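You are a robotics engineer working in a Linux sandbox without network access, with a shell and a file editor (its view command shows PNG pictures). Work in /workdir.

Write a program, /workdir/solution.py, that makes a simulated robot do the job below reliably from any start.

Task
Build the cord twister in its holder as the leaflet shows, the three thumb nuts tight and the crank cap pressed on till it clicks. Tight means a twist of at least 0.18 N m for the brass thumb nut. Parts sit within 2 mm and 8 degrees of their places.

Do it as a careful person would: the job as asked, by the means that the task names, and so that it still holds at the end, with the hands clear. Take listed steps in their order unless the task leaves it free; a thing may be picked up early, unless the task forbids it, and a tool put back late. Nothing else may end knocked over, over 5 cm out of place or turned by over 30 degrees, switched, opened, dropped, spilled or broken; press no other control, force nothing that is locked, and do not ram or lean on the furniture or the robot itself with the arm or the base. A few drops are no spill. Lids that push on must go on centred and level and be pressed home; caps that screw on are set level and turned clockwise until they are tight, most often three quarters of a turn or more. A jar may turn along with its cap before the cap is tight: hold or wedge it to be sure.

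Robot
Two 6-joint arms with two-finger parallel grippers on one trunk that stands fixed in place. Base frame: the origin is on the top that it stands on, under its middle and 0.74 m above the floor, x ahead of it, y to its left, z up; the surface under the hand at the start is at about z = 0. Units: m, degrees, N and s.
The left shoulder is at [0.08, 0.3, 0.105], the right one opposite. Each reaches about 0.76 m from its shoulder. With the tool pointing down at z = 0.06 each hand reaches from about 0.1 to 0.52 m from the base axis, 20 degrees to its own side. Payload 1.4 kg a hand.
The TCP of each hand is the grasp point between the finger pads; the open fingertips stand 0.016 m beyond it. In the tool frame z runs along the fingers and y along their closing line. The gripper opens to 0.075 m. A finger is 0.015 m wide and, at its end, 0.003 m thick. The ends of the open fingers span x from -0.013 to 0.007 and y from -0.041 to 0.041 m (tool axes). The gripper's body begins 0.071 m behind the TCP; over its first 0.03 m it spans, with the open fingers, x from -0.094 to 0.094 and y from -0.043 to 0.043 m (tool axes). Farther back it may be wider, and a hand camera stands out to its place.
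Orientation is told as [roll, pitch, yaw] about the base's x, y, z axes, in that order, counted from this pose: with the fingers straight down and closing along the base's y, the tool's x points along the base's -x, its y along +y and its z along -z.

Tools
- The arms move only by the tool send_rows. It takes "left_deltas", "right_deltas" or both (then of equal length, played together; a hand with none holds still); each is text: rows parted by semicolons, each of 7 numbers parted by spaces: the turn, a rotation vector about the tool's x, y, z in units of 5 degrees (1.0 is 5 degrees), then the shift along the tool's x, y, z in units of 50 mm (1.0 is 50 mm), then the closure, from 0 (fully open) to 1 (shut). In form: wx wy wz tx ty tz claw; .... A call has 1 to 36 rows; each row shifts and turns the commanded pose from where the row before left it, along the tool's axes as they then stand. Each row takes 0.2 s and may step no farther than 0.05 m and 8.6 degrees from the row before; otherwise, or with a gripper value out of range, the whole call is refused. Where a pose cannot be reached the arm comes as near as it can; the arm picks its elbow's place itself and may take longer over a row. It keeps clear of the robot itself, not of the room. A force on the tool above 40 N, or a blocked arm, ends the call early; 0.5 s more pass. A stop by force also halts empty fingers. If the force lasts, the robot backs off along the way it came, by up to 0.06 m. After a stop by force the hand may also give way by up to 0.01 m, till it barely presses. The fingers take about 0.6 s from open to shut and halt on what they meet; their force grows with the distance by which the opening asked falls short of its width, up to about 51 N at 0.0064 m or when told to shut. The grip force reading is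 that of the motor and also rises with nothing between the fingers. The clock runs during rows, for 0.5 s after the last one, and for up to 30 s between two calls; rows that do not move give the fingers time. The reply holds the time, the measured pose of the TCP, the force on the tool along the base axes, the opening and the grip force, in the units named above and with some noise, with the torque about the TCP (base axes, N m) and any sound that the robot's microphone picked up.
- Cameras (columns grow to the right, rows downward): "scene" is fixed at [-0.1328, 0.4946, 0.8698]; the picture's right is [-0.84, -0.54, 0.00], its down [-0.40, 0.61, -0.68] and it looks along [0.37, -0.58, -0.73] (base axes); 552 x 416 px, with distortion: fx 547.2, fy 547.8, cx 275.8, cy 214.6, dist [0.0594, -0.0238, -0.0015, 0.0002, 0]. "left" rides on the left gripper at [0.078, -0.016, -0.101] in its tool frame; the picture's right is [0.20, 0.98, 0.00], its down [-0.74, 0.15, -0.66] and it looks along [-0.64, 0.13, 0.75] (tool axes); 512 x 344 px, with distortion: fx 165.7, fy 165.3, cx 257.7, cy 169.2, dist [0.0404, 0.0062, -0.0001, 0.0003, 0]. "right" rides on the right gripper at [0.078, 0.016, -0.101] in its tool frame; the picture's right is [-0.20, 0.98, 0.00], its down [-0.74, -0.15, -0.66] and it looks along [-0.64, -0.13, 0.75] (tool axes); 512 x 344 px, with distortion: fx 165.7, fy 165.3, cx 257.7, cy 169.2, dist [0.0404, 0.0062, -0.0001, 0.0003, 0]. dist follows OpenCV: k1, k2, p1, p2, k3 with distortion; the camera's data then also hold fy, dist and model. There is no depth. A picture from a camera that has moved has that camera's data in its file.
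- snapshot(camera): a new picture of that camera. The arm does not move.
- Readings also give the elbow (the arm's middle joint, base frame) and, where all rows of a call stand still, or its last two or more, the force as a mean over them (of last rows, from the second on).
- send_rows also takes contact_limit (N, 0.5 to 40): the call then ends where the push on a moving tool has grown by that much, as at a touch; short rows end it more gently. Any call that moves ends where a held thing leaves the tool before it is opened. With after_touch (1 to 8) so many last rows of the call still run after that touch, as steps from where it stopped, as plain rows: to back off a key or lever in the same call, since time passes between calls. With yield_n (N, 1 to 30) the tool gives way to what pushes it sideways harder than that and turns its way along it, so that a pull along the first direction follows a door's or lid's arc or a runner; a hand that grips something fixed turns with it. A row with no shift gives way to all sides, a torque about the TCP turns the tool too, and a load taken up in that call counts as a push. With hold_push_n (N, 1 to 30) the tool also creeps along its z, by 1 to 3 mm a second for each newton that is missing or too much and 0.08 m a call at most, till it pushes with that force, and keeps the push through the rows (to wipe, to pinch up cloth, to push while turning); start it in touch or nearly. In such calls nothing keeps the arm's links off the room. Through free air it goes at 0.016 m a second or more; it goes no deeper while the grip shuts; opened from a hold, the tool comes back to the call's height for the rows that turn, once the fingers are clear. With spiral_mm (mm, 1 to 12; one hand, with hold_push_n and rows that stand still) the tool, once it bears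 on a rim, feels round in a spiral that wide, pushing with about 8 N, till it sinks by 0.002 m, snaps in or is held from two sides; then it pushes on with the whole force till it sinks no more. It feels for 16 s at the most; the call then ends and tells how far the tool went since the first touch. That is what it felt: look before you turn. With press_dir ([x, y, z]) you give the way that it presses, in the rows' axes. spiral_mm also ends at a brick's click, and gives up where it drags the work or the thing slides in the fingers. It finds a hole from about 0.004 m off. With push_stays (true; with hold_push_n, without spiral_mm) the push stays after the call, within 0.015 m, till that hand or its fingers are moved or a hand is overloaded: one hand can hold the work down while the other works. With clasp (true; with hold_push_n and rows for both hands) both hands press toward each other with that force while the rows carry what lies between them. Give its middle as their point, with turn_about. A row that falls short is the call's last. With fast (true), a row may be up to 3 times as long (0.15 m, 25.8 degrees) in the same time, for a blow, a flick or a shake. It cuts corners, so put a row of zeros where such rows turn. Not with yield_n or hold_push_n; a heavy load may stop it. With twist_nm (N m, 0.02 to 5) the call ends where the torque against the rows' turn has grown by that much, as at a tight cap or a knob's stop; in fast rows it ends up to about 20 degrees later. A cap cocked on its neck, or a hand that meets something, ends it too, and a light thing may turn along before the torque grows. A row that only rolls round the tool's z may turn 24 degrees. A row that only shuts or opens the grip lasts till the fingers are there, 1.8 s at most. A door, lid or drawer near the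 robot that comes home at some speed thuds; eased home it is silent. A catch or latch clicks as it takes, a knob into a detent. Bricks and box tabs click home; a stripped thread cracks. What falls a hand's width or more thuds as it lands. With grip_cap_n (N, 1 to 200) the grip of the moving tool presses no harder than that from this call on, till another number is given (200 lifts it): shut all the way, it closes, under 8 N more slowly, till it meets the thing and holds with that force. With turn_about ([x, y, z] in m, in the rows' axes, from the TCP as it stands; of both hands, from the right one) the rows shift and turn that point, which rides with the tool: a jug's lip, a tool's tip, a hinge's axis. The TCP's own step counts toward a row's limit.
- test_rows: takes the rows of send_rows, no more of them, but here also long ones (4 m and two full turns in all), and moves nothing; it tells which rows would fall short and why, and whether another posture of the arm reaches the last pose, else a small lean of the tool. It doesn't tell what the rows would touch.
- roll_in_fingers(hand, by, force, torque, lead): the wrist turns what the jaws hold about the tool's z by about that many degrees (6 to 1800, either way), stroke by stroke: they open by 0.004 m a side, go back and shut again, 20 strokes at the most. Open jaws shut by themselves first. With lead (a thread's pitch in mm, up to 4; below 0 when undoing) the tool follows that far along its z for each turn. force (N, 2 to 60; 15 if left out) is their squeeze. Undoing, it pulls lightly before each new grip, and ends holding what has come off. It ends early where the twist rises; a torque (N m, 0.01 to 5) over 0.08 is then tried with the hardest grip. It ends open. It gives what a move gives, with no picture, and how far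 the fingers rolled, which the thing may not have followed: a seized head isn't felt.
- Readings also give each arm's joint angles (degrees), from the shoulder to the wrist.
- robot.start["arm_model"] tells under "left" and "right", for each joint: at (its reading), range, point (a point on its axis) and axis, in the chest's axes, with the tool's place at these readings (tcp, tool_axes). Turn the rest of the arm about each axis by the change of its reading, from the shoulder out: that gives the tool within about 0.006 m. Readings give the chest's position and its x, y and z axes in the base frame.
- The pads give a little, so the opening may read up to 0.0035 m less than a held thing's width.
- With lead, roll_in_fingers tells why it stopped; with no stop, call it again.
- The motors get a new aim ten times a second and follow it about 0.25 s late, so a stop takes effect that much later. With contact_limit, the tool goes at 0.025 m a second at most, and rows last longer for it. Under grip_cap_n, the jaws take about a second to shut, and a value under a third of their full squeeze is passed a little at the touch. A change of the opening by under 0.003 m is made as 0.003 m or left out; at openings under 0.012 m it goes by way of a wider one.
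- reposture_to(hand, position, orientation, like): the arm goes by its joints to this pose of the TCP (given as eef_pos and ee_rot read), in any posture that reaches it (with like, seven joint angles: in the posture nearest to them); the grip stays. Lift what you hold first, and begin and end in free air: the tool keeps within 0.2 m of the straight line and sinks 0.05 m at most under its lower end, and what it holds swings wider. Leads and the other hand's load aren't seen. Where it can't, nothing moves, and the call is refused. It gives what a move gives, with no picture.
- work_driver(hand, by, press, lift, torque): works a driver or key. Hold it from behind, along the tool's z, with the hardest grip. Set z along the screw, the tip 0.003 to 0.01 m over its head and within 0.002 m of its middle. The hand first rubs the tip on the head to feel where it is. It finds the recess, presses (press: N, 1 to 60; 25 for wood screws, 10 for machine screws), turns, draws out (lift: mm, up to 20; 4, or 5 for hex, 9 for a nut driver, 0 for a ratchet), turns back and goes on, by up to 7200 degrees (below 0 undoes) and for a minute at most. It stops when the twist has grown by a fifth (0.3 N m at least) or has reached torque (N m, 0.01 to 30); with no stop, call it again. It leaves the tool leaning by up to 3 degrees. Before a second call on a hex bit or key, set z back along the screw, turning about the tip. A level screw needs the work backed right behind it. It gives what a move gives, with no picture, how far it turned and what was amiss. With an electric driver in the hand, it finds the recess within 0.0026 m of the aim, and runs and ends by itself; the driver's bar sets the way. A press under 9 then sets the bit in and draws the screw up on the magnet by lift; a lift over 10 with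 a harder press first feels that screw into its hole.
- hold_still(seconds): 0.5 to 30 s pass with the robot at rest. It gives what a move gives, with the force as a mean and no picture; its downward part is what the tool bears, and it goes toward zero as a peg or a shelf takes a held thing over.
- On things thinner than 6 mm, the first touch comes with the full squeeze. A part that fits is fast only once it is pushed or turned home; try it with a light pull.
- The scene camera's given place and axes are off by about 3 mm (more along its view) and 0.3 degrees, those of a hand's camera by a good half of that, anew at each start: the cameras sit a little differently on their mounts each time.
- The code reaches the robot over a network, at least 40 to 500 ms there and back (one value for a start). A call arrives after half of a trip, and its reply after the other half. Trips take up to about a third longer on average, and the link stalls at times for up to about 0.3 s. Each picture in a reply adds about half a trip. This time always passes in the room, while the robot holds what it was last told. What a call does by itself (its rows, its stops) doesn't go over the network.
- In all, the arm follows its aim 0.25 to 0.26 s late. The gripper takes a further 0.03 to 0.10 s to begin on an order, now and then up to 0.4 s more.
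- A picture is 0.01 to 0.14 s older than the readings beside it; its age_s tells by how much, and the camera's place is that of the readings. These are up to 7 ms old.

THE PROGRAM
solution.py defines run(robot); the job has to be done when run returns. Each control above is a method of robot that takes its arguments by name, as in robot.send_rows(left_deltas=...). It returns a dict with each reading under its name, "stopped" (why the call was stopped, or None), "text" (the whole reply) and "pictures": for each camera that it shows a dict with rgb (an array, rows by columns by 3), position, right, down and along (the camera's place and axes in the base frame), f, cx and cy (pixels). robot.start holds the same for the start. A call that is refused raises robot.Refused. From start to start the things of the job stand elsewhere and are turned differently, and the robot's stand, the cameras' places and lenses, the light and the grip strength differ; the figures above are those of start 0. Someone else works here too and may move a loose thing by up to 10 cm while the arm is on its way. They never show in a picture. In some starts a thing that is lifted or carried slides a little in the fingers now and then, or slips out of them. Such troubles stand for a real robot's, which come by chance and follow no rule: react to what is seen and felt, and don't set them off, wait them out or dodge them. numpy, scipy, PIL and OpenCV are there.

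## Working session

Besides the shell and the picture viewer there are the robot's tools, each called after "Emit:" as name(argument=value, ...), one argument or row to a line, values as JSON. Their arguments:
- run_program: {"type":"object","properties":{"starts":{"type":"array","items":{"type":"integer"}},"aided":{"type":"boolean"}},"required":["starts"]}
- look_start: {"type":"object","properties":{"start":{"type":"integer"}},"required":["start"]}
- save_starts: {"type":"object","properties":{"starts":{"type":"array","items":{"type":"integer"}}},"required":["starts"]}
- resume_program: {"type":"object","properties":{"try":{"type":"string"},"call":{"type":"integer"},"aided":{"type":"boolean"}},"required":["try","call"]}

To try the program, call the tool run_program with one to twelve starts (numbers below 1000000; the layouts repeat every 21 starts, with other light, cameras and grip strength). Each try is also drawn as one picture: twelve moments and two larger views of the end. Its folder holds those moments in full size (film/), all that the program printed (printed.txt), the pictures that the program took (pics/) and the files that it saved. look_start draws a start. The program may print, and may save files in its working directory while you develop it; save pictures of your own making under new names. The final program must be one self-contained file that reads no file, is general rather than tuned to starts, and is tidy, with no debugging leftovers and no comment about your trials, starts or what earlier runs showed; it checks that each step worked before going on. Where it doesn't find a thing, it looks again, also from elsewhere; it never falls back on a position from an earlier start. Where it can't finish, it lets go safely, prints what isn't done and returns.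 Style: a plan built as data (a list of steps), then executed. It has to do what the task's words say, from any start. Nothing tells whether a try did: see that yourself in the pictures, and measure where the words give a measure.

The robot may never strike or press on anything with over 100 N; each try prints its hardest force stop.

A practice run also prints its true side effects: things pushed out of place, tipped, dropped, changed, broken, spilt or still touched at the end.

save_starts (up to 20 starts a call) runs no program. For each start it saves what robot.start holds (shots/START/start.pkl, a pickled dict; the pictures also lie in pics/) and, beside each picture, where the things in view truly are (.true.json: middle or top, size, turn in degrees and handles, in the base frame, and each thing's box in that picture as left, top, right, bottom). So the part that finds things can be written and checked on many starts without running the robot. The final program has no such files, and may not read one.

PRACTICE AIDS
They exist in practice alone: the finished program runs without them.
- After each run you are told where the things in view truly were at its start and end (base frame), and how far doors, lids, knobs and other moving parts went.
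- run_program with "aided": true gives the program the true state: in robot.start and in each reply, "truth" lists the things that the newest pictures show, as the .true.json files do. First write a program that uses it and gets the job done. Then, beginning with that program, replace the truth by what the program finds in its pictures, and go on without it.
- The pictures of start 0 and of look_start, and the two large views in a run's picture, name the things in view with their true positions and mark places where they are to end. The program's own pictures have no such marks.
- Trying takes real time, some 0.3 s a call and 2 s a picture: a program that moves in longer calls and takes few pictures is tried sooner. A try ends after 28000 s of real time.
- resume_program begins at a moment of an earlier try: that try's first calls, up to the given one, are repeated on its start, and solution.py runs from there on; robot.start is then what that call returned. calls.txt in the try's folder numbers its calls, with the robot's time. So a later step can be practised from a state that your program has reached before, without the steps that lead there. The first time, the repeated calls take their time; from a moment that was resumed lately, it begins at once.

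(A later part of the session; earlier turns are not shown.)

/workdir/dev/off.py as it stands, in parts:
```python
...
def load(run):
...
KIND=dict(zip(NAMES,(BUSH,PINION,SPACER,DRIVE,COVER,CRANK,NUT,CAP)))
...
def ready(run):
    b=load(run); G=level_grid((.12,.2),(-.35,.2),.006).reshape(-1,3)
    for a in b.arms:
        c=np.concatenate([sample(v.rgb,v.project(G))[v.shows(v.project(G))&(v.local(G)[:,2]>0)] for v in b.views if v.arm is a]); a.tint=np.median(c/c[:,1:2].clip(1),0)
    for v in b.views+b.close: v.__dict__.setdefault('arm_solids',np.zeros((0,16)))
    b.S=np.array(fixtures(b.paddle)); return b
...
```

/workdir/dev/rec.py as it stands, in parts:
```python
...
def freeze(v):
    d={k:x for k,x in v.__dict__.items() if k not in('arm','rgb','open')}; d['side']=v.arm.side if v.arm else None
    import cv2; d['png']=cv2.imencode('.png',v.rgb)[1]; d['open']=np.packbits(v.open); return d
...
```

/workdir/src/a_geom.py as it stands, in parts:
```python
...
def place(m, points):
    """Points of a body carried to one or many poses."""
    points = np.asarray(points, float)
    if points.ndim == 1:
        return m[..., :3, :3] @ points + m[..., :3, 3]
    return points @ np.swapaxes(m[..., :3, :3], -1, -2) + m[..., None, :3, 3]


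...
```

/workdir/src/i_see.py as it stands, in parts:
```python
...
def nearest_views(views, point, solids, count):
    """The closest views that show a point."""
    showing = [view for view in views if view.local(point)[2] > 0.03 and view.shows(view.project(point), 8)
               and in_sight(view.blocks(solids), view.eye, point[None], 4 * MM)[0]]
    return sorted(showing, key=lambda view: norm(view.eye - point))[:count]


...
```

```bash
cd /workdir; cat src/e_arm.py src/g_paddle.py src/m_bench.py
```

```text
# ---------------------------------------------------------------- moving an arm

class Trouble(Exception):
    """Something went otherwise than planned; the step may be tried again."""


ROW_SHIFT, ROW_TURN = 0.05, 5 * DEG


def between(a, b, shift=0.01, angle=4 * DEG):
    """Poses on the straight way from a to b, without a."""
    step = difference(b, a)
    count = max(1, math.ceil(norm(step[:3]) / shift), math.ceil(norm(step[3:]) / angle))
    return np.array([nudged(a, step * (k + 1) / count) for k in range(count)])


def joint_steps(a, b, angle=3 * DEG):
    return np.linspace(a, b, 2 + int(np.abs(b - a).max() / angle))[1:]


class Arm(Body):
    """An arm's readings, the pose it was last told to take, and its basic moves."""

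    def __init__(self, robot, side):
        super().__init__(side, robot.start)
        self.limits[2, 0] = 25 * DEG
        self.robot, self.claw, self.load = robot, 0.0, None
        self.random = np.random.default_rng(1)
        self.note(robot.start)
        self.command = self.read

    def note(self, reply):
        self.read = self.read_pose(reply)
        self.q = self.told_joints(self.read)
        self.opening = reply[self.side + "_opening"]
        self.force = np.array(reply[self.side + "_ft_force"])
        self.reply = reply

    @property
    def tool(self):
        return self.true_pose(self.q)

    def play(self, told_poses, **options):
        """Sends poses, in the terms of the readings, as rows. Gives why it stopped early, if it did."""
        for first in range(0, len(told_poses), 36):
            rows = []
            for told in told_poses[first:first + 36]:
                step = inverse(self.command) @ told
                rows.append([*turn_vector(step[:3, :3]) / ROW_TURN, *step[:3, 3] / ROW_SHIFT, self.claw])
                self.command = told
            text = ";".join(" ".join(f"{value:.5f}" for value in row) for row in rows)
            self.note(self.robot.send_rows(**{self.side + "_deltas": text}, **options))
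            if self.reply["stopped"] or "out of reach" in self.reply["text"]:
                self.command = self.read
                return self.reply["stopped"] or "out of reach"
        return None

    def follow(self, corners, rest=0):
        """Moves through joint positions in rows as long as allowed."""
        q, told = self.told_joints(self.command), [self.command]
        fine = self.told_pose(np.concatenate([joint_steps(a, b, 0.5 * DEG) for a, b in zip([q, *corners], corners)]))
        for here, beyond in zip(fine, fine[1:]):
            step = difference(beyond, told[-1])
            if norm(step[:3]) > 0.042 or norm(step[3:]) > 8 * DEG:
                told.append(here)
        stopped = self.play(told[1:] + [fine[-1]] * (1 + rest))
        if stopped:
            raise Trouble(f"the {self.side} arm was stopped: {stopped}")

    def look(self):
        view = View(self.robot.snapshot(camera=self.side)["pictures"][self.side], self)
        view.q, view.pose = self.q, self.mount
        cover_up(view, [skin(corners, 10) for corners, _ in hand_pieces(self.opening, self.sign)[:-2]], 4)
        view.pose = self.camera(self.q)
        return view

    def solids(self):
        tool, (shoulder, elbow, pitch, cross) = self.true_chain(self.q)
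        return hand_solids(tool, self.opening, self.sign) + [rod(shoulder, elbow, 50), rod(elbow, pitch, 50), rod(pitch, cross, 45)]

    def clearance(self, q, solids, opening=None, load=None):
        """The room around the arm, its hand and a load (a cloud in the tool frame) at joint positions."""
        q = np.reshape(q, (-1, 6))
        tool, centres = self.true_chain(q)
        hand = hand_cloud(round((self.opening if opening is None else opening) / MM), self.sign)
        shares = np.linspace(0, 1, 7)[:, None]
        links = np.concatenate([centres[:, k, None] * (1 - shares) + centres[:, k + 1, None] * shares for k in (1, 2)], 1)
        own = segment_gap(place(tool, hand.middles), centres[:, 0], centres[:, 1]) - hand.radii - 0.03
        room = [hand.clearance(tool, solids), signed_distance(solids, links[:, :, None]).min((1, 2)) - 0.045, own.min(1)]
        return np.min(room + ([load.clearance(tool, solids)] if load else []), 0)

    def effort(self, q, start=None):
        return norm((q - (self.q if start is None else start)) * (1.5, 1.5, 1.5, 1, 1, 0.6))

    def route(self, goal, solids, load=None, margin=14 * MM):
        """Joint positions to pass on a clear way to a goal: straight if possible, else lifted or round about."""
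        ends = np.array([self.q, goal])
        end_room = self.clearance(ends, solids, load=load)
        lift = np.array([0, -1, 0, 0, 0, 0]) * DEG
        ways = [[self.q + a * lift, goal + b * lift] for a in (0, 6, 13, 22, 35) for b in (0, 6, 13, 22, 35)]
        ways.sort(key=lambda way: self.effort(way[0]) + self.effort(way[1], goal))
        for _ in range(120):
            middle = ends.mean(0) + lift * self.random.uniform(5, 50) + self.random.normal(0, 18 * DEG, 6)
            ways.append([self.q + lift * self.random.uniform(0, 12), middle, goal + lift * self.random.uniform(0, 12)])
        for way in ways:
            corners = np.clip(way + [goal], self.limits[:, 0] + DEG, self.limits[:, 1] - DEG)
            q = np.concatenate([joint_steps(a, b, 2 * DEG) for a, b in zip([self.q, *corners], corners)])
            wanted = np.minimum(margin, (end_room - MM + 0.04 * self.effort(q[:, None], ends)).min(1))
            if all((self.clearance(q[k::4], solids, load=load) >= wanted[k::4]).all() for k in range(min(4, len(q)))):
                return corners
        raise Trouble(f"no clear way for the {self.side} arm")

    def viewpoints(self, target, distances, elevations, count=4000):
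        """Reachable joint positions from which the camera shows a point, clear of the fingers; and the eyes."""
        draw = self.random.uniform
        back = (axis_turn(2, draw(0, 2 * math.pi, count)) @ axis_turn(1, math.pi / 2 - np.radians(draw(*elevations, count))))
        off_middle = axis_turn(0, np.radians(draw(-30, -17, count))) @ axis_turn(1, np.radians(draw(-15, 15, count)))
        rotation = back @ TOOL_DOWN @ axis_turn(2, draw(0, 2 * math.pi, count)) @ off_middle
        eyes = target + back[:, :, 2] * draw(*distances, (count, 1))
        q = self.joints(pose(rotation, eyes) @ inverse(self.mount))
        reached = self.slack(q) > 4 * DEG
        return q[reached], eyes[reached]


# ---------------------------------------------------------------- the paddle and its holder

DECK, DECK_RADIUS = 59, 68
BUSH_HOLES = 36 * heading(np.radians([0, 120, -120]))[:, :2]
STUDS = 52 * heading(np.radians([60, -60, 180]))[:, :2]
DECK_HOLES = [(at, 6) for at in BUSH_HOLES] + [((0, 0), 4.2)]


def mosaic(views, grid, channel):
    """The mean of a colour measure over the views that show each point of a grid."""
    total, count = np.zeros(grid.shape[:-1]), np.zeros(grid.shape[:-1])
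    for view in views:
        pixels = view.project(grid)
        weight = view.shows(pixels) * (view.local(grid)[..., 2] > 0) / norm(grid - view.eye) ** 4
        total += weight * channel(sample(view.rgb, pixels))
        count += weight
    return (total / np.maximum(count, 1e-9)).astype(np.float32)


def find_paddle(views):
    """The paddle's frame, found as a light wooden disc with holes; and how well it matches."""
    step = 3 * MM
    patch = level_grid((-27 * step, 27.5 * step), (-27 * step, 27.5 * step), step) / MM
    best = -1, None
    for height in np.arange(DECK - 18, DECK + 19, 6) * MM:
        grid = level_grid((0.14, 0.56), (-0.5, 0.3), step, height)
        wood = mosaic(views, grid, lambda image: image[..., 0] - image[..., 2])
        for yaw in np.radians(np.arange(-28, 29, 4)):
            at = (patch @ axis_turn(2, yaw))[..., :2]
            light = np.maximum(np.clip((DECK_RADIUS - norm(at)) / 4 + 0.5, 0, 1), (at[..., 0] < 0) & (np.abs(at[..., 1]) < 15))
            holes = sum(np.clip((radius - norm(at - middle)) / 4 + 0.5, 0, 1) for middle, radius in DECK_HOLES)
            match = cv2.matchTemplate(wood, (light - 2 * holes).astype(np.float32), cv2.TM_CCOEFF_NORMED)
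            i, j = np.unravel_index(match.argmax(), match.shape)
            if match[i, j] > best[0]:
                best = match[i, j], flat_pose(*grid[i + 27, j + 27, :2], yaw, height - DECK * MM)
    return best[1], best[0]


def paddle_solids(frame):
    return ([post(frame, DECK_RADIUS, (50, DECK)), block(frame, (-130, -60), (-15, 15), (50, DECK))]
            + [post(frame, 3, (DECK, 106), at) for at in STUDS])


def holder_solids(frame):
    legs = [block(frame @ flat_pose(0, 0, angle), (58, 79), (-9.5, 9.5), (10, 56)) for angle in np.radians([60, -60, 150, -150])]
    return legs + [block(frame, (-125, 90), (-85, 85), (0, 10)), block(frame, (-122, -100), (-26, 26), (10, DECK))]


def rack_solids(frame):
    return [block(frame, (-120, 145), (115, 275), (0, 4)), block(frame, (-120, -65), (115, 275), (0, 14)),
            block(frame, (-10, 40), (115, 275), (0, 44)), block(frame, (88, 132), (173, 217), (0, 14))]


def tray_solids(frame):
    return [block(frame, (-120, 165), (-275, -115), (0, 8))] + [post(frame, 2.5, (8, 20), (-45, y)) for y in (-140, -195, -250)]


def room_solids(frame):
    """The table, the robot's own stand, the leaflets and the neighbouring kit."""
    leaflets = frame @ pose(axis_turn(1, 29 * DEG), (0.18, 0, 0))
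    feet = [solid for y in (300, -300) for solid in (post(WORLD, 48, (0, 140), (60, y)), block(WORLD, (22, 98), (y - 102, y + 102), (0, 8)))]
    return feet + [block(WORLD, (-200, 900), (-900, 900), (-100, 0)), post(WORLD, 40, (0, 900)), post(WORLD, 65, (0, 45)),
                   block(leaflets, (0, 100), (-295, 228), (0, 400)), block(leaflets, (0, 100), (410, 900), (0, 400)),
                   block(frame, (-120, 160), (360, 460), (0, 8)), block(frame, (-120, 160), (367, 455), (0, 30)),
                   block(frame, (-110, 165), (476, 900), (0, 60)), block(frame, (-100, 150), (500, 900), (0, 170)),
                   block(frame, (-130, 300), (-900, -375), (0, 35)), block(frame, (170, 300), (-900, -400), (0, 400))]


def paddle_edges(frame):
    """Points and tangents of the edges of the paddle's top; the wood lies to their left."""
    rim = circle(DECK_RADIUS * MM, 90, (0, 0, DECK * MM))
    pieces = [[column[rim[0][:, 0] > -64 * MM] for column in rim]]
    for at, radius in DECK_HOLES:
        points, tangents = circle(radius * MM, 16, np.array([*at, DECK - 0.3]) * MM)
        pieces.append((points, -tangents))
    for side in (1, -1):
        pieces.append(polyline(np.array([(-72, 15 * side, DECK), (-112, 15 * side, DECK)])[::side] * MM, 5 * MM))
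    points, tangents = joined(pieces)
    return place(frame, points), tangents @ frame[:3, :3].T


def paddle_equations(view, frame, solids, tolerance):
    """Equations for a nudge of the view that puts the paddle's edges where the picture shows them."""
    points, tangents = paddle_edges(frame)
    seen = in_sight(solids, view.eye, points) & (view.local(points)[:, 2] > 0.03) & (norm(points - view.eye) < 0.36)
    seen &= view.shows(view.project(points))
    rows, misses, _ = edge_equations(view, points[seen], tangents[seen], tolerance, darkening)
    return np.c_[-rows, np.cross(rows, points[seen] - view.eye)], misses


# ---------------------------------------------------------------- the bench

PARKED = {"right": np.radians((-45, -40, 118, 50, 0, 0)), "left": np.radians((45, -40, 118, 50, 0, 0))}
SURVEY = {
    "right": ((-14, -24, 116, 80, 8, 46), (-26, 10, 88, 78, -10, 100), (-66, -24, 116, 72, 8, 98),
              (22, -2, 106, 48, -6, 110), (46, 30, 64, 78, -14, 112), (56, -26, 116, 72, 2, -56),
              (46, 34, 52, 80, 8, -12), (-24, -8, 118, 82, 34, -74), (-58, 38, 58, 70, 40, -80),
              (-40, 24, 74, 78, 20, -90), (-8, 16, 76, 80, -4, -112), (-22, 14, 80, 82, -4, -50),
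              (-4, -18, 112, 78, -8, -40)),
    "left": ((-70, 46, 34, 82, 6, -82), (-64, -32, 120, 70, 2, 62), (-34, 10, 84, 82, 10, 114),
             (-28, 40, 56, 76, -42, 108), (-56, -20, 112, 74, -2, 24), (-30, 8, 88, 74, -4, -18),
             (-40, -8, 106, 74, 10, -58), (-28, 14, 84, 70, 16, -104), (-34, 4, 102, 40, 10, -108),
             (-52, 38, 58, 76, 32, -114), (-80, 24, 68, 82, 0, -94))}


class Bench:
    """The two arms and all that is known of what stands on the table."""

    def __init__(self, robot):
        self.robot = robot
        self.arms = [Arm(robot, side) for side in ("right", "left")]
        self.paddle, self.fixtures, self.views = None, [], []

    def other(self, arm):
        return self.arms[arm is self.arms[0]]

    def obstacles(self, arm):
        return np.array(self.fixtures + self.other(arm).solids())

    def go(self, arm, q, rest=0):
        arm.follow(arm.route(q, self.obstacles(arm)), rest)

    def park(self, arm):
        if arm.effort(PARKED[arm.side]) > 0.1:
            self.go(arm, PARKED[arm.side])

    def look_at(self, arm, target, distances, elevations, unlike=(), aside=1.0):
        """Takes a picture of a point, from a direction other than those of the given views."""
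        q, eyes = arm.viewpoints(target, distances, elevations)
        cost = 0.25 * arm.effort(q) + 8 * norm(eyes - target)
        for view in unlike:
            cost += aside * 3 * np.maximum(1 - angle_between(eyes - target, view.eye - target) / (70 * DEG), 0) ** 2
        solids = self.obstacles(arm)
        for some in np.array_split(np.argsort(cost), 1 + len(cost) // 32):
            for k in some[arm.clearance(q[some], solids) > 14 * MM]:
                if in_sight(solids, eyes[k], target[None], 12 * MM)[0]:
                    self.go(arm, q[k], rest=2)
                    return arm.look()
        raise Trouble("no place to look from")

    def survey(self):
        """Looks over the table with both hands, finds the paddle and learns where the arms truly are."""
        for arm in self.arms:
            arm.follow([arm.q - (0, 14 * DEG, 0, 0, 0, 0), PARKED[arm.side]])
        for arm in self.arms:
            for q in np.radians(SURVEY[arm.side]):
                arm.follow([q], rest=2)
                self.views.append(arm.look())
            arm.follow([PARKED[arm.side]])
        survey = Survey(self.arms, self.views)
        survey.adjust([8, 6, 4, 3, 2, 1.5, 1, 0.7])
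        self.paddle, match = find_paddle(self.views)
        survey.carry(pose(position=-self.paddle[2, 3] * UP))
        self.paddle[2, 3] = 0
        self.fixtures = [solid for solids in (room_solids, holder_solids, rack_solids, tray_solids, paddle_solids) for solid in solids(self.paddle)]
        self.fixtures.append(block(WORLD, (0, 900), (-900, 900), (0, 45)))
        self.fixtures.append(block(self.paddle, (-200, 200), (80, 480), (0, 90)))
        self.anchor(survey, [3, 2, 2, 1.5, 1, 0.7])
        for arm in self.arms:
            close = []
            for elevations in ((55, 85), (35, 55), (25, 40), (45, 70), (25, 45)):
                close.append(self.look_at(arm, place(self.paddle, DECK * MM * UP), (0.11, 0.2), elevations, close))
            self.views += close
            self.park(arm)
        self.anchor(Survey(self.arms, self.views), [2, 1.5, 1, 0.7, 0.6, 0.5, 0.4])
        return match

    def anchor(self, survey, tolerances):
        solids = paddle_solids(self.paddle)
        survey.adjust(tolerances, lambda view, tolerance: paddle_equations(view, self.paddle, solids, tolerance))
```

```bash
cd /workdir; cat src/h_parts.py src/i_see.py; cat dev/off.py dev/rec.py dev/ld.py; cat solution.py; cat tmp/t21.py
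```

```text
# ---------------------------------------------------------------- the parts

BRASS, BLACK, CREAM, RED, GREEN, BROWN, STEEL = range(7)
HOLE = -2


@dataclass(frozen=True)
class Piece:
    """A cylinder or, without a radius, a box of one colour; mm in the part's frame, z up as built."""

    colour: int
    z: tuple
    radius: float = 0
    x: tuple = (0, 0)
    y: tuple = (0, 0)
    teeth: int = 0

    def solid(self, frame):
        return block(frame, self.x, self.y, self.z, self.radius)

    @property
    def bulk(self):
        """The piece as it looks: a gear's outline lies within its tips."""
        return replace(self, radius=self.radius - 1.5) if self.teeth else self

    def edges(self, spacing):
        if self.radius:
            count = max(12, round(2 * math.pi * self.radius / spacing))
            return joined([circle(self.radius * MM, count, np.array([self.x[0], self.y[0], z]) * MM) for z in self.z])
        ring = [(self.x[i], self.y[j]) for i, j in ((0, 0), (1, 0), (1, 1), (0, 1), (0, 0))]
        lines = [[(*xy, z) for xy in ring] for z in self.z] + [[(*xy, z) for z in self.z] for xy in ring[1:]]
        return joined([polyline(np.array(line) * MM, spacing * MM) for line in lines])

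    def flanks(self, eye):
        """The two straight lines that bound a cylinder as seen from an eye."""
        middle = np.array([self.x[0], self.y[0], 0]) * MM
        way = eye - middle
        angles = math.atan2(way[1], way[0]) + np.array([-1, 1]) * math.acos(min(1, self.radius * MM / norm(way[:2])))
        heights = np.arange(self.z[0] + 1, self.z[1] - 0.5, 2.0) * MM
        points = (middle + self.radius * MM * heading(angles)[:, None] + heights[:, None] * UP).reshape(-1, 3)
        return points, 0 * points + UP


@dataclass(eq=False)
class Kind:
    """A kind of part: its pieces, and its holes as (z, radius, x, y) on the end faces."""

    name: str
    count: int
    pieces: tuple
    holes: tuple = ()
    either_way_up: bool = False

    def __post_init__(self):
        self.height = max(piece.z[1] for piece in self.pieces) * MM
        self.middle = self.height / 2 * UP
        self.colours = np.array([piece.colour for piece in self.pieces])
        self.lead = self.pieces[0]
        own = [piece for piece in self.pieces if piece.colour == self.lead.colour]
        self.heart = np.average([(piece.x[0], piece.y[0], np.mean(piece.z)) for piece in own], 0,
                                [piece.radius * np.ptp(piece.z) for piece in own]) * MM
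        self.bulk = np.array([piece.bulk.solid(WORLD) for piece in self.pieces])
        self.rims = joined([piece.bulk.edges(2 + piece.radius / 16) for piece in self.pieces])
        self.mouths = [circle(radius * MM, 12, np.array([x, y, z]) * MM) for z, radius, x, y in self.holes]
        levels = [replace(piece, z=(z, z)) for piece in self.pieces for z in np.linspace(*piece.z, 2 + int(np.ptp(piece.z) / 6))]
        self.points = np.unique(np.concatenate([level.edges(3 + level.radius / 16)[0] for level in levels]), axis=0)
        self.size = norm(self.points - self.middle).max()

    def solids(self, frame):
        return [piece.solid(frame) for piece in self.pieces]

    def colour_along(self, eye, points):
        """The colour met on the way from an eye through points, all in the part's frame; -1 past the part."""
        hits = first_hits(self.bulk, eye, points)
        return np.where(np.isfinite(hits.min(1)), self.colours[hits.argmin(1)], -1)

    def outline(self, eye):
        """The edges in sight of an eye: points, tangents, and the colours to their left and right."""
        points, tangents = joined([self.rims] + [piece.bulk.flanks(eye) for piece in self.pieces if piece.radius])
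        seen = in_sight(self.bulk, eye, points)
        points, tangents = points[seen], tangents[seen]
        aside = 0.4 * MM * unit(np.cross(points - eye, tangents))
        sides = self.colour_along(eye, np.concatenate([points - aside, points + aside])).reshape(2, -1).T
        edges = [(points, tangents, sides)]
        for points, tangents in self.mouths:
            upward = points[0, 2] > 0
            if unit(eye - points[0])[2] * (1 if upward else -1) > 0.35:
                seen = in_sight(self.bulk, eye, points)
                edges.append((points[seen], tangents[seen] * (-1 if upward else 1), np.tile((self.colours[0], HOLE), (seen.sum(), 1))))
        return joined(edges)


BUSH = Kind("brass bush", 3, (Piece(BRASS, (8, 16.5), 8.5), Piece(BRASS, (0, 8), 5.8)), ((16.5, 3.3, 0, 0), (0, 3.3, 0, 0)))
PINION = Kind("pinion spindle", 3, (Piece(CREAM, (36, 46), 14, teeth=12), Piece(CREAM, (46, 55), 7), Piece(STEEL, (0, 36), 3)))
DRIVE = Kind("drive gear", 1, (Piece(RED, (16.5, 26.5), 26, teeth=24), Piece(RED, (26.5, 35), 7), Piece(RED, (8, 16.5), 7),
                               Piece(STEEL, (0, 8), 4), Piece(STEEL, (35, 57), 5), Piece(STEEL, (57, 70), 4.2), Piece(STEEL, (70, 80), 3)))
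SPACER = Kind("spacer", 3, (Piece(BLACK, (0, 28), 7),), ((28, 3.5, 0, 0), (0, 3.5, 0, 0)), either_way_up=True)
COVER = Kind("gear cover", 1, (Piece(GREEN, (0, 4), 64), Piece(GREEN, (4, 19), 10)),
             ((19, 5.3, 0, 0), *((4, 3.5, *at) for at in STUDS)))
NUT = Kind("brass thumb nut", 3, (Piece(BRASS, (0, 14), 12.8),), ((14, 3.3, 0, 0), (0, 3.3, 0, 0)), either_way_up=True)
CRANK = Kind("crank", 1, (Piece(BROWN, (10, 40), 7, (47, 47)), Piece(STEEL, (0, 10), x=(-9, 56), y=(-9, 9))), ((10, 4.2, 0, 0),))
CAP = Kind("crank cap", 1, (Piece(BLACK, (0, 13.5), 8),), ((0, 3.2, 0, 0),))
KINDS = (BUSH, PINION, DRIVE, SPACER, COVER, NUT, CRANK, CAP)


# ---------------------------------------------------------------- seeing the parts

def ramp(value, zero, one):
    return np.clip((value - zero) / (one - zero), 0, 1)


def likeness(rgb, white):
    """How much colours look like each of the parts' colours, from 0 to 1."""
    red, green, blue = np.moveaxis(rgb / white.astype(np.float32) + 0.03, -1, 0)
    warm, yellow = np.log(red / green), np.log(green / blue)
    return np.stack([ramp(yellow, 0.5, 0.75) * ramp(warm, 0.7, 0.55) * ramp(green, 0.12, 0.22),
                     ramp(green, 0.66, 0.42) * ramp(yellow, 0.22, 0.12) * ramp(np.abs(warm), 0.16, 0.08),
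                     ramp(yellow + warm, 0.05, 0.11) * ramp(yellow + warm, 0.42, 0.3) * ramp(green, 0.3, 0.45),
                     ramp(warm, 0.55, 0.8), ramp(warm, -0.05, -0.13),
                     ramp(warm, 0.29, 0.37) * ramp(warm, 0.7, 0.55) * ramp(yellow, 0.65, 0.5) * ramp(green, 0.7, 0.5),
                     0 * green], -1)


def edge_favour(view, sides):
    """Prefers edges that have the model's colours on the right sides."""
    rows, (left_colour, right_colour) = np.arange(len(sides)), sides.T

    def favour(left, right):
        change = likeness(left, view.white) - likeness(right, view.white)
        seen = np.maximum(change[rows, :, left_colour], -change[rows, :, right_colour])
        result = 0.15 + 0.85 * ramp(seen, 0.05, 0.5)
        result[(left_colour == right_colour) | ((sides == STEEL) | (sides < 0)).all(1)] = 0.6
        darker = ramp(right.sum(-1) / (left.sum(-1) + 1), 0.95, 0.7)
        return np.where(right_colour[:, None] == HOLE, darker, result)
    return favour


def fit_edges(kind, frame, views, solids, tolerances, spread=(8 * MM, 25 * DEG)):
    """Moves a part until its edges lie on those in the views. Gives the frame and the share of edges found."""
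    start = frame = frame @ pose(position=kind.middle)
    hold = np.diag(np.repeat(spread, 3) ** -2.0) if np.ndim(spread) == 1 else spread
    for tolerance in tolerances:
        firm, push, found, sought = hold.copy(), hold @ difference(start, frame), 0, 1e-9
        base = frame @ pose(position=-kind.middle)
        for view in views:
            points, tangents, sides = kind.outline(place(inverse(base), view.eye))
            points, tangents = place(base, points), tangents @ base[:3, :3].T
            seen = view.shows(view.project(points)) & in_sight(view.blocks(solids), view.eye, points, 1.5 * MM)
            if seen.sum() < 6:
                continue
            rows, misses, support = edge_equations(view, points[seen], tangents[seen], tolerance, edge_favour(view, sides[seen]))
            weight = np.where(sides[seen, 0] == sides[seen, 1], 0.4, 1.0)
            rows = np.c_[rows, np.cross(points[seen] - frame[:3, 3], rows)] * weight[:, None]
            firm, push = firm + rows.T @ rows, push + rows.T @ (misses * weight)
            found, sought = found + support @ weight ** 2, sought + weight @ weight
        frame = nudged(frame, np.linalg.solve(firm, push))
    return frame @ pose(position=-kind.middle), found / sought


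def colour_overlap(kind, frames, views, solids):
    """For each frame, how well the part would cover just the patches of its colours in the views."""
    middle, colours = place(frames, kind.middle).mean(0), np.unique(kind.colours[kind.colours != STEEL])
    pieces = carried(kind.bulk, frames)
    steps = np.linspace(-1, 1, 23) * (kind.size + 4 * MM)
    across = np.stack(np.meshgrid(steps, steps, 0), -1).reshape(-1, 3)
    across = across[norm(across) <= steps[-1]]
    both, either = np.zeros(len(frames)), 1e-9
    for view in views:
        points = middle + across @ shortest_turn(UP, middle - view.eye).T
        pixels = view.project(points)
        points, pixels = points[view.shows(pixels)], pixels[view.shows(pixels)]
        hits = first_hits(pieces, view.eye, points).reshape(len(points), *pieces.shape[:2])
        cover = first_hits(view.blocks(solids), view.eye, points).min(1)
        shown = np.where(hits.min(2) < cover[:, None] + 0.015, kind.colours[hits.argmin(2)], -1)[..., None] == colours
        like = (likeness(sample(view.rgb, pixels), view.white)[:, colours] * (cover > 1 - steps[-1] / norm(middle - view.eye))[:, None])[:, None]
        both, either = both + np.minimum(shown, like).sum((0, 2)), either + np.maximum(shown, like).sum((0, 2))
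    return both / either


def nearest_views(views, point, solids, count):
    """The closest views that show a point."""
    showing = [view for view in views if view.local(point)[2] > 0.03 and view.shows(view.project(point), 8)
               and in_sight(view.blocks(solids), view.eye, point[None], 4 * MM)[0]]
    return sorted(showing, key=lambda view: norm(view.eye - point))[:count]


def colour_spots(views, points, colours, reach=0.42):
    """For points (..., 3), how much the views agree that a patch of each colour is there."""
    total, count = np.zeros(points.shape[:-1] + (len(colours),)), np.zeros(points.shape[:-1])
    for view in views:
        like = likeness(cv2.GaussianBlur(view.rgb.astype(np.float32), (0, 0), 0.8), view.white)
        like[..., CREAM] = cv2.erode(like[..., CREAM], np.ones((3, 3), np.uint8))
        like[..., BLACK] -= 0.8 * cv2.blur(like[..., BLACK] * view.open, (41, 41))
        near = (norm(points - view.eye) < reach) & (view.local(points)[..., 2] > 0.03)
        pixels = view.project(points[near])
        weight = view.shows(pixels) * np.minimum(1, 0.25 / norm(points[near] - view.eye)) ** 3
        total[near] += weight[:, None] * sample(cv2.GaussianBlur(like[..., colours], (0, 0), 1.5), pixels).reshape(len(pixels), len(colours))
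        count[near] += weight
    return total / (count[..., None] + 0.5)


def colour_middle(point, colour, radius, views):
    """Draws a point to the middle of the patches of a colour around it."""
    steps = np.linspace(-1, 1, 15) * radius
    across = np.stack(np.meshgrid(steps, steps, 0), -1).reshape(-1, 3)
    across = across[norm(across) <= radius]
    for _ in range(3):
        firm, push = 0.02 * np.eye(3), np.zeros(3)
        for view in views:
            facing = shortest_turn(UP, point - view.eye)
            pixels = view.project(point + across @ facing.T)
            like = likeness(sample(view.rgb, pixels), view.white)[:, colour] * view.shows(pixels)
            weight = view.shows(pixels).mean() ** 4 * min(1, like.mean() * 5)
            firm += weight * facing[:, :2] @ facing[:, :2].T
            push += weight * facing @ (like @ across) / (like.sum() + 1e-6)
        point = point + np.linalg.solve(firm, push)
    return point


def postures(kind):
    """Ways in which a kind of part may lie about."""
    tilts = {COVER: (0,), CRANK: (0, 20), DRIVE: (0, 36, 105), PINION: (0, 45, 73, 95, 180)}.get(kind, (0, 25, 50, 70, 90, 180))
    turns = [axis_turn(2, angle) @ axis_turn(1, tilt * DEG) for tilt in tilts
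             for angle in np.arange(0, 2 * math.pi, math.pi / 6)[:1 if tilt % 180 == 0 and kind not in (CRANK, COVER) else None]]
    if kind is CRANK:
        turns = [axis_turn(2, angle) @ axis_turn(0, roll * DEG) @ axis_turn(1, pitch * DEG) for angle in np.arange(0, 2 * math.pi, math.pi / 12)
                 for roll, pitch in ((0, 0), (0, 15), (0, -15), (90, 0), (-90, 0))]
    return np.array(turns)


def recognise(kind, point, views, solids, tries=3):
    """The best fit of a kind of part to the patch of its colour at a point: its frame and a score up to 1."""
    lead = kind.lead
    point = colour_middle(point, lead.colour, 1.3 * math.hypot(lead.radius, np.ptp(lead.z) / 2) * MM, views)
    turns = postures(kind)
    frames = pose(turns, point - turns @ kind.heart)
    rough = colour_overlap(kind, frames, views[:4], solids)
    if rough.max() < 0.2:
        return frames[0], 0.0
    if kind in (PINION, CRANK, COVER):
        likely = np.argsort(-rough)[:24]
        frames, rough = frames[likely], rough[likely] + [fit_edges(kind, frame, views[:3], solids, [1.5])[1] for frame in frames[likely]]
    return max((appraised(kind, frame, views, solids, (2.5, 1.6, 1, 0.6)) for frame in frames[np.argsort(-rough)[:tries]]), key=lambda fit: fit[1])


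def appraised(kind, frame, views, solids, tolerances):
    """A loose part's frame fitted to the views, and a score for its edges, its colours and its resting on something."""
    frame, edges = fit_edges(kind, frame, views, solids, tolerances)
    gap = signed_distance(np.asarray(solids), place(frame, kind.points)[:, None]).min()
    return frame, (edges + colour_overlap(kind, frame[None], views, solids)[0]) / 2 * (0.4 + 0.6 * ramp(abs(gap), 9 * MM, 2 * MM))


def find_parts(views, ground, solids, kinds=KINDS, heights=(7, 14, 22, 32), spare=4):
    """Parts that stand on a grid of ground points: (score, kind, frame), best first, none overlapping."""
    colours = sorted({kind.lead.colour for kind in kinds})
    points = ground[:, :, None] + np.array(heights)[:, None] * MM * UP
    votes = np.nan_to_num(colour_spots(views, points, colours))
    fits = []
    for colour, vote in zip(colours, np.moveaxis(votes, -1, 0)):
        rivals = [kind for kind in kinds if kind.lead.colour == colour]
        vote = ndimage.gaussian_filter(vote, (rivals[0].lead.radius / 12,) * 2 + (0,))
        for _ in range(sum(kind.count for kind in rivals) + spare):
            spot = points[np.unravel_index(vote.argmax(), vote.shape)]
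            if vote.max() < 0.1:
                break
            vote[norm((points - spot)[..., :2]) < (9 + rivals[0].lead.radius) * MM] = 0
            near = nearest_views(views, spot, solids, 6)
            for kind in rivals if len(near) > 1 else ():
                frame, score = recognise(kind, spot, near, solids)
                fits.append((score, kind, frame))
    found = []
    for score, kind, frame in sorted(fits, key=lambda fit: -fit[0]):
        heart = place(frame, kind.heart)
        if score > 0.2 and all(signed_distance(carried(other.bulk, at), heart).min() > 3 * MM for _, other, at in found):
            found.append((score, kind, frame))
    return found
import sys,pickle,time;sys.path.insert(0,'/workdir/dev')
import ld;sol=ld.load_src();from sol import *
np.set_printoptions(precision=2,suppress=True,linewidth=200)
U6=np.array([MM]*3+[DEG]*3)
def views005(run):
    L=pickle.load(open(run+'/log.pkl','rb')); s=L[0][1]; B={a:Body(a,s) for a in('right','left')}; V=[]
    for t,r in L:
        if t.startswith('snap') and 'scene' not in t:
            a=t.split()[1]; v=View(r['pictures'][a],B.get(a)); v.tag=t; v.truth=r.get('truth'); v.name=a
            v.q=v.arm.told_joints(v.arm.read_pose(r)); v.opening=r[a+'_opening']; v.pose=v.arm.told_mount
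            cover_up(v,[skin(c,10) for c,_ in hand_pieces(v.opening,v.arm.sign)[:-2]],5); v.pose=v.told
            V.append(v)
    return s,B,V
def ortho(v,xr,yr,z,res):
    P=level_grid(xr,yr,res,z)[::-1,::-1]; uv=v.project(P)
    return sample(v.rgb,uv),v.shows(uv)
def gridded(im,xr,yr,res,step,x0=0,y0=0):
    im=np.ascontiguousarray(im[...,::-1]).astype(np.uint8); H,W=im.shape[:2]
    for x in np.arange(np.ceil(xr[0]/step),xr[1]/step)*step:
        r=int(round(H-1-(x-xr[0])/res)); cv2.putText(im,'%d'%round(x*1000),(0,r+4),0,0.4,(0,0,255),1)
        for y in np.arange(np.ceil(yr[0]/step),yr[1]/step)*step:
            c=int(round(W-1-(y-yr[0])/res)); cv2.circle(im,(c,r),1,(255,0,0),-1); cv2.putText(im,'%d'%round(y*1000),(c-12,10),0,0.4,(0,0,255),1)
    return im
def zoom(v,k,box=None,gamma=1):
    "enlarged BGR crop and a function that draws world points in it"
    x0,y0,x1,y1=box or (0,0,*v.size)
    M=np.array([[k,0,-k*x0],[0,k,-k*y0]],float); im=cv2.warpAffine(v.rgb[...,::-1],M,(int((x1-x0)*k),int((y1-y0)*k)),flags=cv2.INTER_CUBIC)
    if gamma!=1: im=(255*(im/255.)**gamma).astype(np.uint8)
    def dots(P,c=(0,255,0),r=0):
        for p in (v.project(P)-[x0,y0])*k: cv2.circle(im,(int(round(p[0])),int(round(p[1]))),r,c,-1)
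    return im,dots
def around(v,p,size,out=300,gamma=1):
    c=v.project(p); h=size/2*v.focal[0]/v.local(p)[2]
    return zoom(v,(out+.01)/(2*h),(c[0]-h,c[1]-h,c[0]+h,c[1]+h),gamma)
def sheet(ims,n,path='/workdir/tmp/a.png'):
    ims=list(ims); ims+=[0*ims[0]]*(-len(ims)%n); cv2.imwrite(path,np.vstack([np.hstack(ims[i:i+n]) for i in range(0,len(ims),n)]))
from rec import *
NAMES=('brass bush','pinion spindle','spacer','drive gear','gear cover','twister crank','brass thumb nut','crank cap')
def true_frame(paddle):
    "world-from-truth"
    y=min((-.055,-.155,-.255),key=lambda y:abs(y-paddle[1,3])); return paddle@inverse(flat_pose(.348,y,0))
def load(run):
    D=pickle.load(open(run+'/data.pkl','rb'))
    class R: start=D['start']
    b=Bench(R); A={a.side:a for a in b.arms}
    for a in b.arms: a.errors=D['errors'][a.side]; a.q=PARKED[a.side]
    b.paddle=D['paddle']; b.views=[thaw(d,sol,A) for d in D['views']]; b.close=[thaw(d,sol,A) for d in D['close']]; b.D=D
    M=true_frame(b.paddle); T={}
    for v in b.views:
        for t in getattr(v,'truth',None) or []:
            if 'centre' in t: T[(t['name'],tuple(np.round(np.array(t['centre'])/.003)))]=dict(t,at=place(M,t['centre']))
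    b.truth=list(T.values()); b.M=M; return b
def median_ortho(V,F,xr,yr,z,res,far=.36):
    P=place(F,level_grid(xr,yr,res,z)[::-1,::-1]); A=[]
    for v in V:
        uv=v.project(P); im=sample(v.rgb,uv); d=v.eye-P; r=norm(d)
        im[~v.shows(uv)|(r>far)|(d[...,2]<.45*r)|(v.local(P)[...,2]<0)]=np.nan
        if np.isfinite(im).any(): A.append(im.astype(np.float16))
    A=np.sort(np.array(A),0); n=np.isfinite(A).sum(0)
    return np.nan_to_num(np.take_along_axis(A,(n//2)[None].clip(0,len(A)-1),0)[0]).astype(np.float32)

def fit_model(model,x,spread,views_list,tols=(2,1.5,1,.7,.5,.5,.4),favour=None):
    "model(x,k,view)->(P,T,solids) for data set k; generic numeric edge fit"
    x=np.array(x,float); x0=x.copy(); sp=np.array(spread,float)
    for tol in tols:
        H=np.diag(sp**-2); g=(x0-x)/sp**2; sup=[]
        for k,V in enumerate(views_list):
            for v in V:
                P,T,S=model(x,k,v); ok=in_sight(S,v.eye,P)&v.shows(v.project(P))&(v.local(P)[:,2]>.03)&(norm(P-v.eye)<.3)
                if ok.sum()<3: continue
                J,o,s=edge_equations(v,P[ok],T[ok],tol,favour or (lambda l,r:np.ones(l.shape[:-1]))); sup.append(s)
                A=np.zeros((len(o),len(x)))
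                for j in getattr(model,'cols',lambda k:range(len(x)))(k):
                    d=np.zeros(len(x)); d[j]=1e-3; A[:,j]=dot(J,(model(x+d,k,v)[0]-P)[ok])/1e-3
                H+=A.T@A; g+=A.T@o
        x+=np.linalg.solve(H,g)
    return x,np.sqrt(np.diag(np.linalg.inv(H))),np.concatenate(sup).mean()
def rect(F,x0,x1,y0,y1,z,n=14):
    C=np.array([(x0,y0,z),(x1,y0,z),(x1,y1,z),(x0,y1,z),(x0,y0,z)])*MM; t=(np.arange(n)[:,None]+.5)/n
    return place(F,np.concatenate([a+t*(b-a) for a,b in zip(C,C[1:])])),np.repeat(unit(np.diff(C,axis=0)),n,0)@F[:3,:3].T
KIND=dict(zip(NAMES,(BUSH,PINION,SPACER,DRIVE,COVER,CRANK,NUT,CAP)))
def fixtures(F): return [s for f in (room_solids,holder_solids,rack_solids,tray_solids,paddle_solids) for s in f(F)]
def ready(run):
    b=load(run); G=level_grid((.12,.2),(-.35,.2),.006).reshape(-1,3)
    for a in b.arms:
        c=np.concatenate([sample(v.rgb,v.project(G))[v.shows(v.project(G))&(v.local(G)[:,2]>0)] for v in b.views if v.arm is a]); a.tint=np.median(c/c[:,1:2].clip(1),0)
    for v in b.views+b.close: v.__dict__.setdefault('arm_solids',np.zeros((0,16)))
    b.S=np.array(fixtures(b.paddle)); return b
def draw(v,kind,F,size=None,out=200,gamma=.7):
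    im,d=around(v,place(F,kind.middle),size or 2.6*kind.size+.006,out,gamma); P,T,s=kind.outline(place(inverse(F),v.eye)); d(place(F,P)); return im
def centre(kind,F):
    P=kind.points; return place(F,(P.min(0)+P.max(0))/2)
"""Dev recorder: wraps the robot, logs calls to out.txt, keeps truth."""
import sys,pickle,time,traceback,copy,numpy as np
sys.path.insert(0,'/workdir/dev')
class Rec:
    def __init__(s,robot):
        s.r=robot; s.start=robot.start; s.Refused=robot.Refused; s.f=open('out.txt','w',buffering=1); s.n=0; s.truth=robot.start.get('truth'); s.t=0; s.calls=[]
    def log(s,*a): print('%4d %6.1f'%(s.n,s.t),*a,file=s.f)
    def __getattr__(s,name):
        def call(**kw):
            r=getattr(s.r,name)(**kw); s.n+=1; s.t=r.get('t',s.t)
            if r.get('truth'): s.truth=r['truth']
            ex=[l for l in r['text'].split('\n') if not l.startswith(('t:','left_','right_','chest','right joints','left joints','taken'))]
            if ex or r['stopped']: s.log('   !',name,{k:v for k,v in kw.items() if 'deltas' not in k},r['stopped'],ex)
            s.calls.append((s.n,name,kw,{k:v for k,v in r.items() if k not in('pictures','truth')}))
            return r
        return call
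def freeze(v):
    d={k:x for k,x in v.__dict__.items() if k not in('arm','rgb','open')}; d['side']=v.arm.side if v.arm else None
    import cv2; d['png']=cv2.imencode('.png',v.rgb)[1]; d['open']=np.packbits(v.open); return d
def thaw(d,sol,arms=None):
    import cv2; v=sol.View.__new__(sol.View); v.__dict__.update({k:x for k,x in d.items() if k!='png'}); v.rgb=cv2.imdecode(d['png'],1)
    v.open=np.unpackbits(d['open']).reshape(v.rgb.shape[:2]).astype(bool); v.arm=arms and arms[d['side']]; return v
import glob,os
def load_src(upto="z"):
    ns={'__name__':'sol'}
    import sys,types
    m=types.ModuleType('sol'); sys.modules['sol']=m
    for f in sorted(glob.glob('/workdir/src/*.py')):
        if os.path.basename(f)[0]<=upto: exec(compile(open(f).read(),f,'exec'),m.__dict__)
    return m
import sys;sys.path.insert(0,'/workdir/dev')
from off import *
def run(robot):
    r=Rec(robot); look=Arm.look
    def look2(a): v=look(a); v.truth=r.truth; v.call=r.n; return v
    Arm.look=look2
    b=Bench(r); close=[]
    try:
        m=b.survey(); r.log('paddle',b.paddle[:3,3],np.degrees(yaw_of(b.paddle)),m,time.process_time())
        T={}
        for v in b.views:
            for t in v.truth or []:
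                if 'centre' in t and t['name'] in NAMES: T[(t['name'],tuple(np.round(np.array(t['centre'])/.003)))]=t
        M=true_frame(b.paddle); base=b.fixtures[:-2]+[block(b.paddle,(-160,190),(-310,-90),(0,8))]
        sol_=lambda t:post(pose(position=place(M,t['centre'])*[1,1,0]),max(t['size'])*500,(0,t['foot_top_z'][1]*1000))
        for a in b.arms:
            done=[]
            for t in sorted(T.values(),key=lambda t:-t['tilt']):
                p=place(M,t['centre']); under=norm((p-b.paddle[:3,3])[:2])<.085
                if (t['name'] not in done or under) and (p[1]<0.03)==(a.side=='right'):
                    done.append(t['name']); vs=[]; b.fixtures=base+[sol_(u) for u in T.values()]
                    sight=np.array(base); sol.in_sight_=in_sight
                    sol.in_sight=lambda S,e,P,d: sol.in_sight_(sight,e,P,d)
                    for el in((50,85),(30,50),(12,35)):
                        try: vs.append(b.look_at(a,p,(0.08+max(t['size'])*.6,0.2),el,vs)); vs[-1].target=t
                        except Trouble as e: r.log(t['name'],e)
                    sol.in_sight=sol.in_sight_
                    close+=vs
            b.park(a)
    except Exception: r.log(traceback.format_exc()); print('FAILED')
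    pickle.dump(dict(start=robot.start,errors={a.side:a.errors for a in b.arms},paddle=b.paddle,views=[freeze(v) for v in b.views],close=[freeze(v) for v in close],calls=r.calls),open('data.pkl','wb'))
    r.log('end',time.process_time())
import sys;sys.path.insert(0,'dev')
from off import *
import glob
runs=sorted(glob.glob('runs/00[78]_*'))[int(sys.argv[1])::2]
for run in runs:
    b=ready(run); t0=time.process_time()
    G=place(b.paddle,level_grid((-.29,.26),(-.35,.35),.004)); G[...,2]=floor_height(holder_solids(b.paddle)[4:5]+rack_solids(b.paddle)+tray_solids(b.paddle)[:1],G.reshape(-1,3)).reshape(G.shape[:2])
    F=find_parts(b.views,G,b.S); o=[]; used=set(); res=[]
    for t in b.truth:
        if t['name'] not in KIND: continue
        k=KIND[t['name']]; m=[(norm(centre(f[1],f[2])-t['at']),i) for i,f in enumerate(F)]; d,i=min(m)
        if d>.012: o.append('MISS %s %s'%(k.name,(place(inverse(b.paddle),t['at'])/MM).round())); continue
        used.add(i); s,kk,fr=F[i]; tilt=np.degrees(np.arccos(fr[2,2])); e=abs(tilt-t['tilt']); e=min(e,abs(180-tilt-t['tilt'])) if k.either_way_up else e
        res.append((k.name,s,d,e,fr,t,kk.name))
        if kk is not k or d>.003 or e>12 or s<.45: o.append('%s as %s s%.2f d%.1f tilt %d/%d'%(k.name[-6:],kk.name[-6:],s,d*1000,tilt,t['tilt']))
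    print(run[5:],'%.0fs'%(time.process_time()-t0),o,'FALSE',['%s %.2f %s'%(f[1].name[-6:],f[0],(place(inverse(b.paddle),f[2][:3,3])/MM).round()) for i,f in enumerate(F) if i not in used and f[0]>.3],flush=True)
    pickle.dump(res,open(run+'/found.pkl','wb'))
```

View /workdir/start0/pics/000_scene.png

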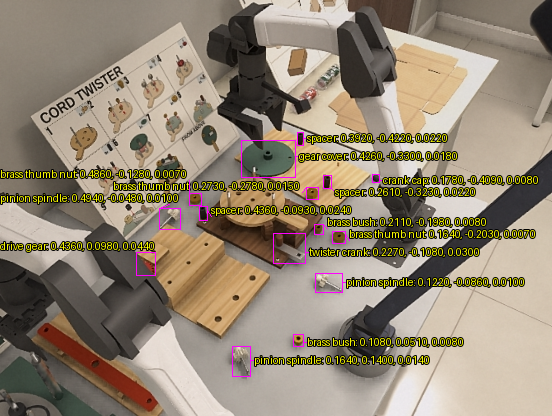

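```bash
cd /workdir; export OMP_NUM_THREADS=1 OPENBLAS_NUM_THREADS=1; python - <<'E'
import re
s=open('dev/off.py').read()
s=s.replace("y=min((-.055,-.155,-.255),key=lambda y:abs(y-paddle[1,3]));","y=round((paddle[1,3]+.005)/.05)*.05-.005;")
open('dev/off.py','w').write(s)
E
python - <<'E'
import json,glob
for k in range(21):
    fs=glob.glob(f'/workdir/shots/{k}/pics/*scene*.true.json')
    if not fs: continue
    T=json.load(open(fs[0]))
    if isinstance(T,dict): T=T.get('things',T)
    if k==0:
        for t in T: print(t)
E
```

```text
{'name': 'brass bush', 'centre': [0.424, 0.161, 0.008], 'size': [0.017, 0.017, 0.016], 'yaw': 171.0, 'tilt': 0, 'foot_top_z': [0.0, 0.017]}
{'name': 'pinion spindle', 'centre': [0.164, 0.14, 0.014], 'size': [0.028, 0.028, 0.055], 'yaw': 57.0, 'tilt': 90, 'foot_top_z': [0.0, 0.028], 'box': [232, 346, 250, 376]}
{'name': 'spacer', 'centre': [0.436, -0.093, 0.024], 'size': [0.014, 0.014, 0.028], 'yaw': 124.0, 'tilt': 0, 'foot_top_z': [0.01, 0.038], 'box': [199, 206, 207, 220]}
{'name': 'brass bush', 'centre': [0.108, 0.051, 0.008], 'size': [0.017, 0.017, 0.016], 'yaw': 85.0, 'tilt': 0, 'foot_top_z': [0.0, 0.017], 'box': [293, 334, 303, 346]}
{'name': 'pinion spindle', 'centre': [0.494, -0.048, 0.01], 'size': [0.028, 0.028, 0.055], 'yaw': -10.0, 'tilt': 73, 'foot_top_z': [-0.011, 0.032], 'box': [159, 208, 180, 229]}
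{'name': 'spacer', 'centre': [0.261, -0.323, 0.022], 'size': [0.014, 0.014, 0.028], 'yaw': 54.0, 'tilt': 0, 'foot_top_z': [0.008, 0.036], 'box': [323, 175, 331, 188]}
{'name': 'brass bush', 'centre': [0.211, -0.198, 0.008], 'size': [0.017, 0.017, 0.016], 'yaw': -177.0, 'tilt': 0, 'foot_top_z': [0.0, 0.017], 'box': [314, 224, 323, 234]}
{'name': 'pinion spindle', 'centre': [0.122, -0.086, 0.01], 'size': [0.028, 0.028, 0.055], 'yaw': 100.0, 'tilt': 73, 'foot_top_z': [-0.011, 0.032], 'box': [315, 273, 342, 292]}
{'name': 'spacer', 'centre': [0.392, -0.422, 0.022], 'size': [0.014, 0.014, 0.028], 'yaw': -69.0, 'tilt': 0, 'foot_top_z': [0.008, 0.036], 'box': [297, 132, 303, 145]}
{'name': 'drive gear', 'centre': [0.436, 0.098, 0.044], 'size': [0.052, 0.052, 0.08], 'yaw': -36.0, 'tilt': 0, 'foot_top_z': [0.004, 0.084], 'box': [136, 252, 155, 275]}
{'name': 'gear cover', 'centre': [0.426, -0.33, 0.018], 'size': [0.128, 0.128, 0.019], 'yaw': -179.0, 'tilt': 0, 'foot_top_z': [0.008, 0.027], 'box': [241, 140, 295, 177]}
{'name': 'twister crank', 'centre': [0.227, -0.108, 0.03], 'size': [0.065, 0.018, 0.04], 'yaw': 0.0, 'tilt': 0, 'foot_top_z': [0.01, 0.05], 'box': [273, 233, 305, 263]}
{'name': 'brass thumb nut', 'centre': [0.273, -0.278, 0.015], 'size': [0.026, 0.026, 0.014], 'yaw': -143.0, 'tilt': 0, 'foot_top_z': [0.008, 0.022], 'box': [306, 187, 318, 199]}
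{'name': 'brass thumb nut', 'centre': [0.486, -0.128, 0.007], 'size': [0.026, 0.026, 0.014], 'yaw': 155.0, 'tilt': 0, 'foot_top_z': [0.0, 0.014], 'box': [189, 193, 201, 205]}
{'name': 'brass thumb nut', 'centre': [0.164, -0.203, 0.007], 'size': [0.026, 0.026, 0.014], 'yaw': -43.0, 'tilt': 0, 'foot_top_z': [0.0, 0.014], 'box': [332, 231, 345, 243]}
{'name': 'crank cap', 'centre': [0.178, -0.409, 0.008], 'size': [0.016, 0.016, 0.014], 'yaw': 78.0, 'tilt': 89, 'foot_top_z': [-0.004, 0.019], 'box': [372, 174, 379, 182]}
```

```bash
cd /workdir; export OMP_NUM_THREADS=1 OPENBLAS_NUM_THREADS=1; cat > tmp/c1.py <<'E'
import sys;sys.path.insert(0,'dev')
from off import *
import glob
out={}
for run in sorted(glob.glob('runs/00[78]_*')):
    b=ready(run); G={}
    for v in b.close: G.setdefault((v.target['name'],tuple(v.target['centre'])),[]).append(v)
    for (n,c),V in G.items():
        t=V[0].target; at=place(b.M,t['centre'])
        extra=nearest_views(b.views,at,b.S,4)
        def slim(v):
            d=freeze(v); d.pop('truth',None); d['white']=v.white; return d
        out.setdefault(n,[]).append(dict(run=run[5:],t=t,at=at,M=b.M,paddle=b.paddle,close=[slim(v) for v in V],far=[slim(v) for v in extra]))
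for n,L in out.items():
    print(n,len(L),[(e['run'][9:],e['t']['tilt']) for e in L]); pickle.dump(L,open('tmp/close_%s.pkl'%KIND[n].name.split()[-1],'wb'))
E
python tmp/c1.py; ls -la tmp/close_*
```

```text
spacer 14 [('0', 0), ('1', 90), ('4', 0), ('6', 0), ('10', 0), ('11', 0), ('11', 0), ('11', 0), ('12', 90), ('13', 73), ('14', 0), ('2', 0), ('3', 90), ('9', 0)]
brass bush 12 [('0', 0), ('10', 0), ('10', 0), ('11', 0), ('11', 0), ('13', 0), ('13', 0), ('14', 0), ('2', 0), ('3', 70), ('9', 0), ('9', 0)]
gear cover 11 [('0', 0), ('1', 4), ('4', 0), ('6', 0), ('10', 0), ('11', 0), ('13', 0), ('14', 6), ('2', 0), ('3', 5), ('9', 0)]
twister crank 11 [('0', 0), ('1', 0), ('4', 11), ('6', 0), ('10', 0), ('11', 0), ('13', 0), ('14', 22), ('2', 0), ('3', 0), ('9', 0)]
brass thumb nut 8 [('0', 0), ('10', 43), ('11', 0), ('13', 50), ('14', 0), ('2', 15), ('3', 45), ('9', 51)]
crank cap 10 [('0', 89), ('1', 0), ('6', 0), ('10', 180), ('11', 0), ('13', 0), ('14', 0), ('2', 0), ('3', 0), ('9', 180)]
pinion spindle 14 [('4', 73), ('10', 90), ('10', 90), ('11', 73), ('11', 90), ('13', 90), ('13', 90), ('14', 90), ('14', 96), ('2', 90), ('3', 90), ('3', 73), ('9', 90), ('9', 90)]
drive gear 7 [('10', 0), ('11', 0), ('13', 0), ('14', 0), ('2', 0), ('3', 0), ('9', 0)]
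-rw-r--r-- 1 agent agent 23361189 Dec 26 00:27 tmp/close_bush.pkl
-rw-r--r-- 1 agent agent 20101432 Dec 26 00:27 tmp/close_cap.pkl
-rw-r--r-- 1 agent agent 22278370 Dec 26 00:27 tmp/close_cover.pkl
-rw-r--r-- 1 agent agent 21443243 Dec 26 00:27 tmp/close_crank.pkl
-rw-r--r-- 1 agent agent 13542994 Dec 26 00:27 tmp/close_gear.pkl
-rw-r--r-- 1 agent agent 15708940 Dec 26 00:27 tmp/close_nut.pkl
-rw-r--r-- 1 agent agent 25843350 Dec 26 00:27 tmp/close_spacer.pkl
-rw-r--r-- 1 agent agent 27336025 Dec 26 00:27 tmp/close_spindle.pkl
```

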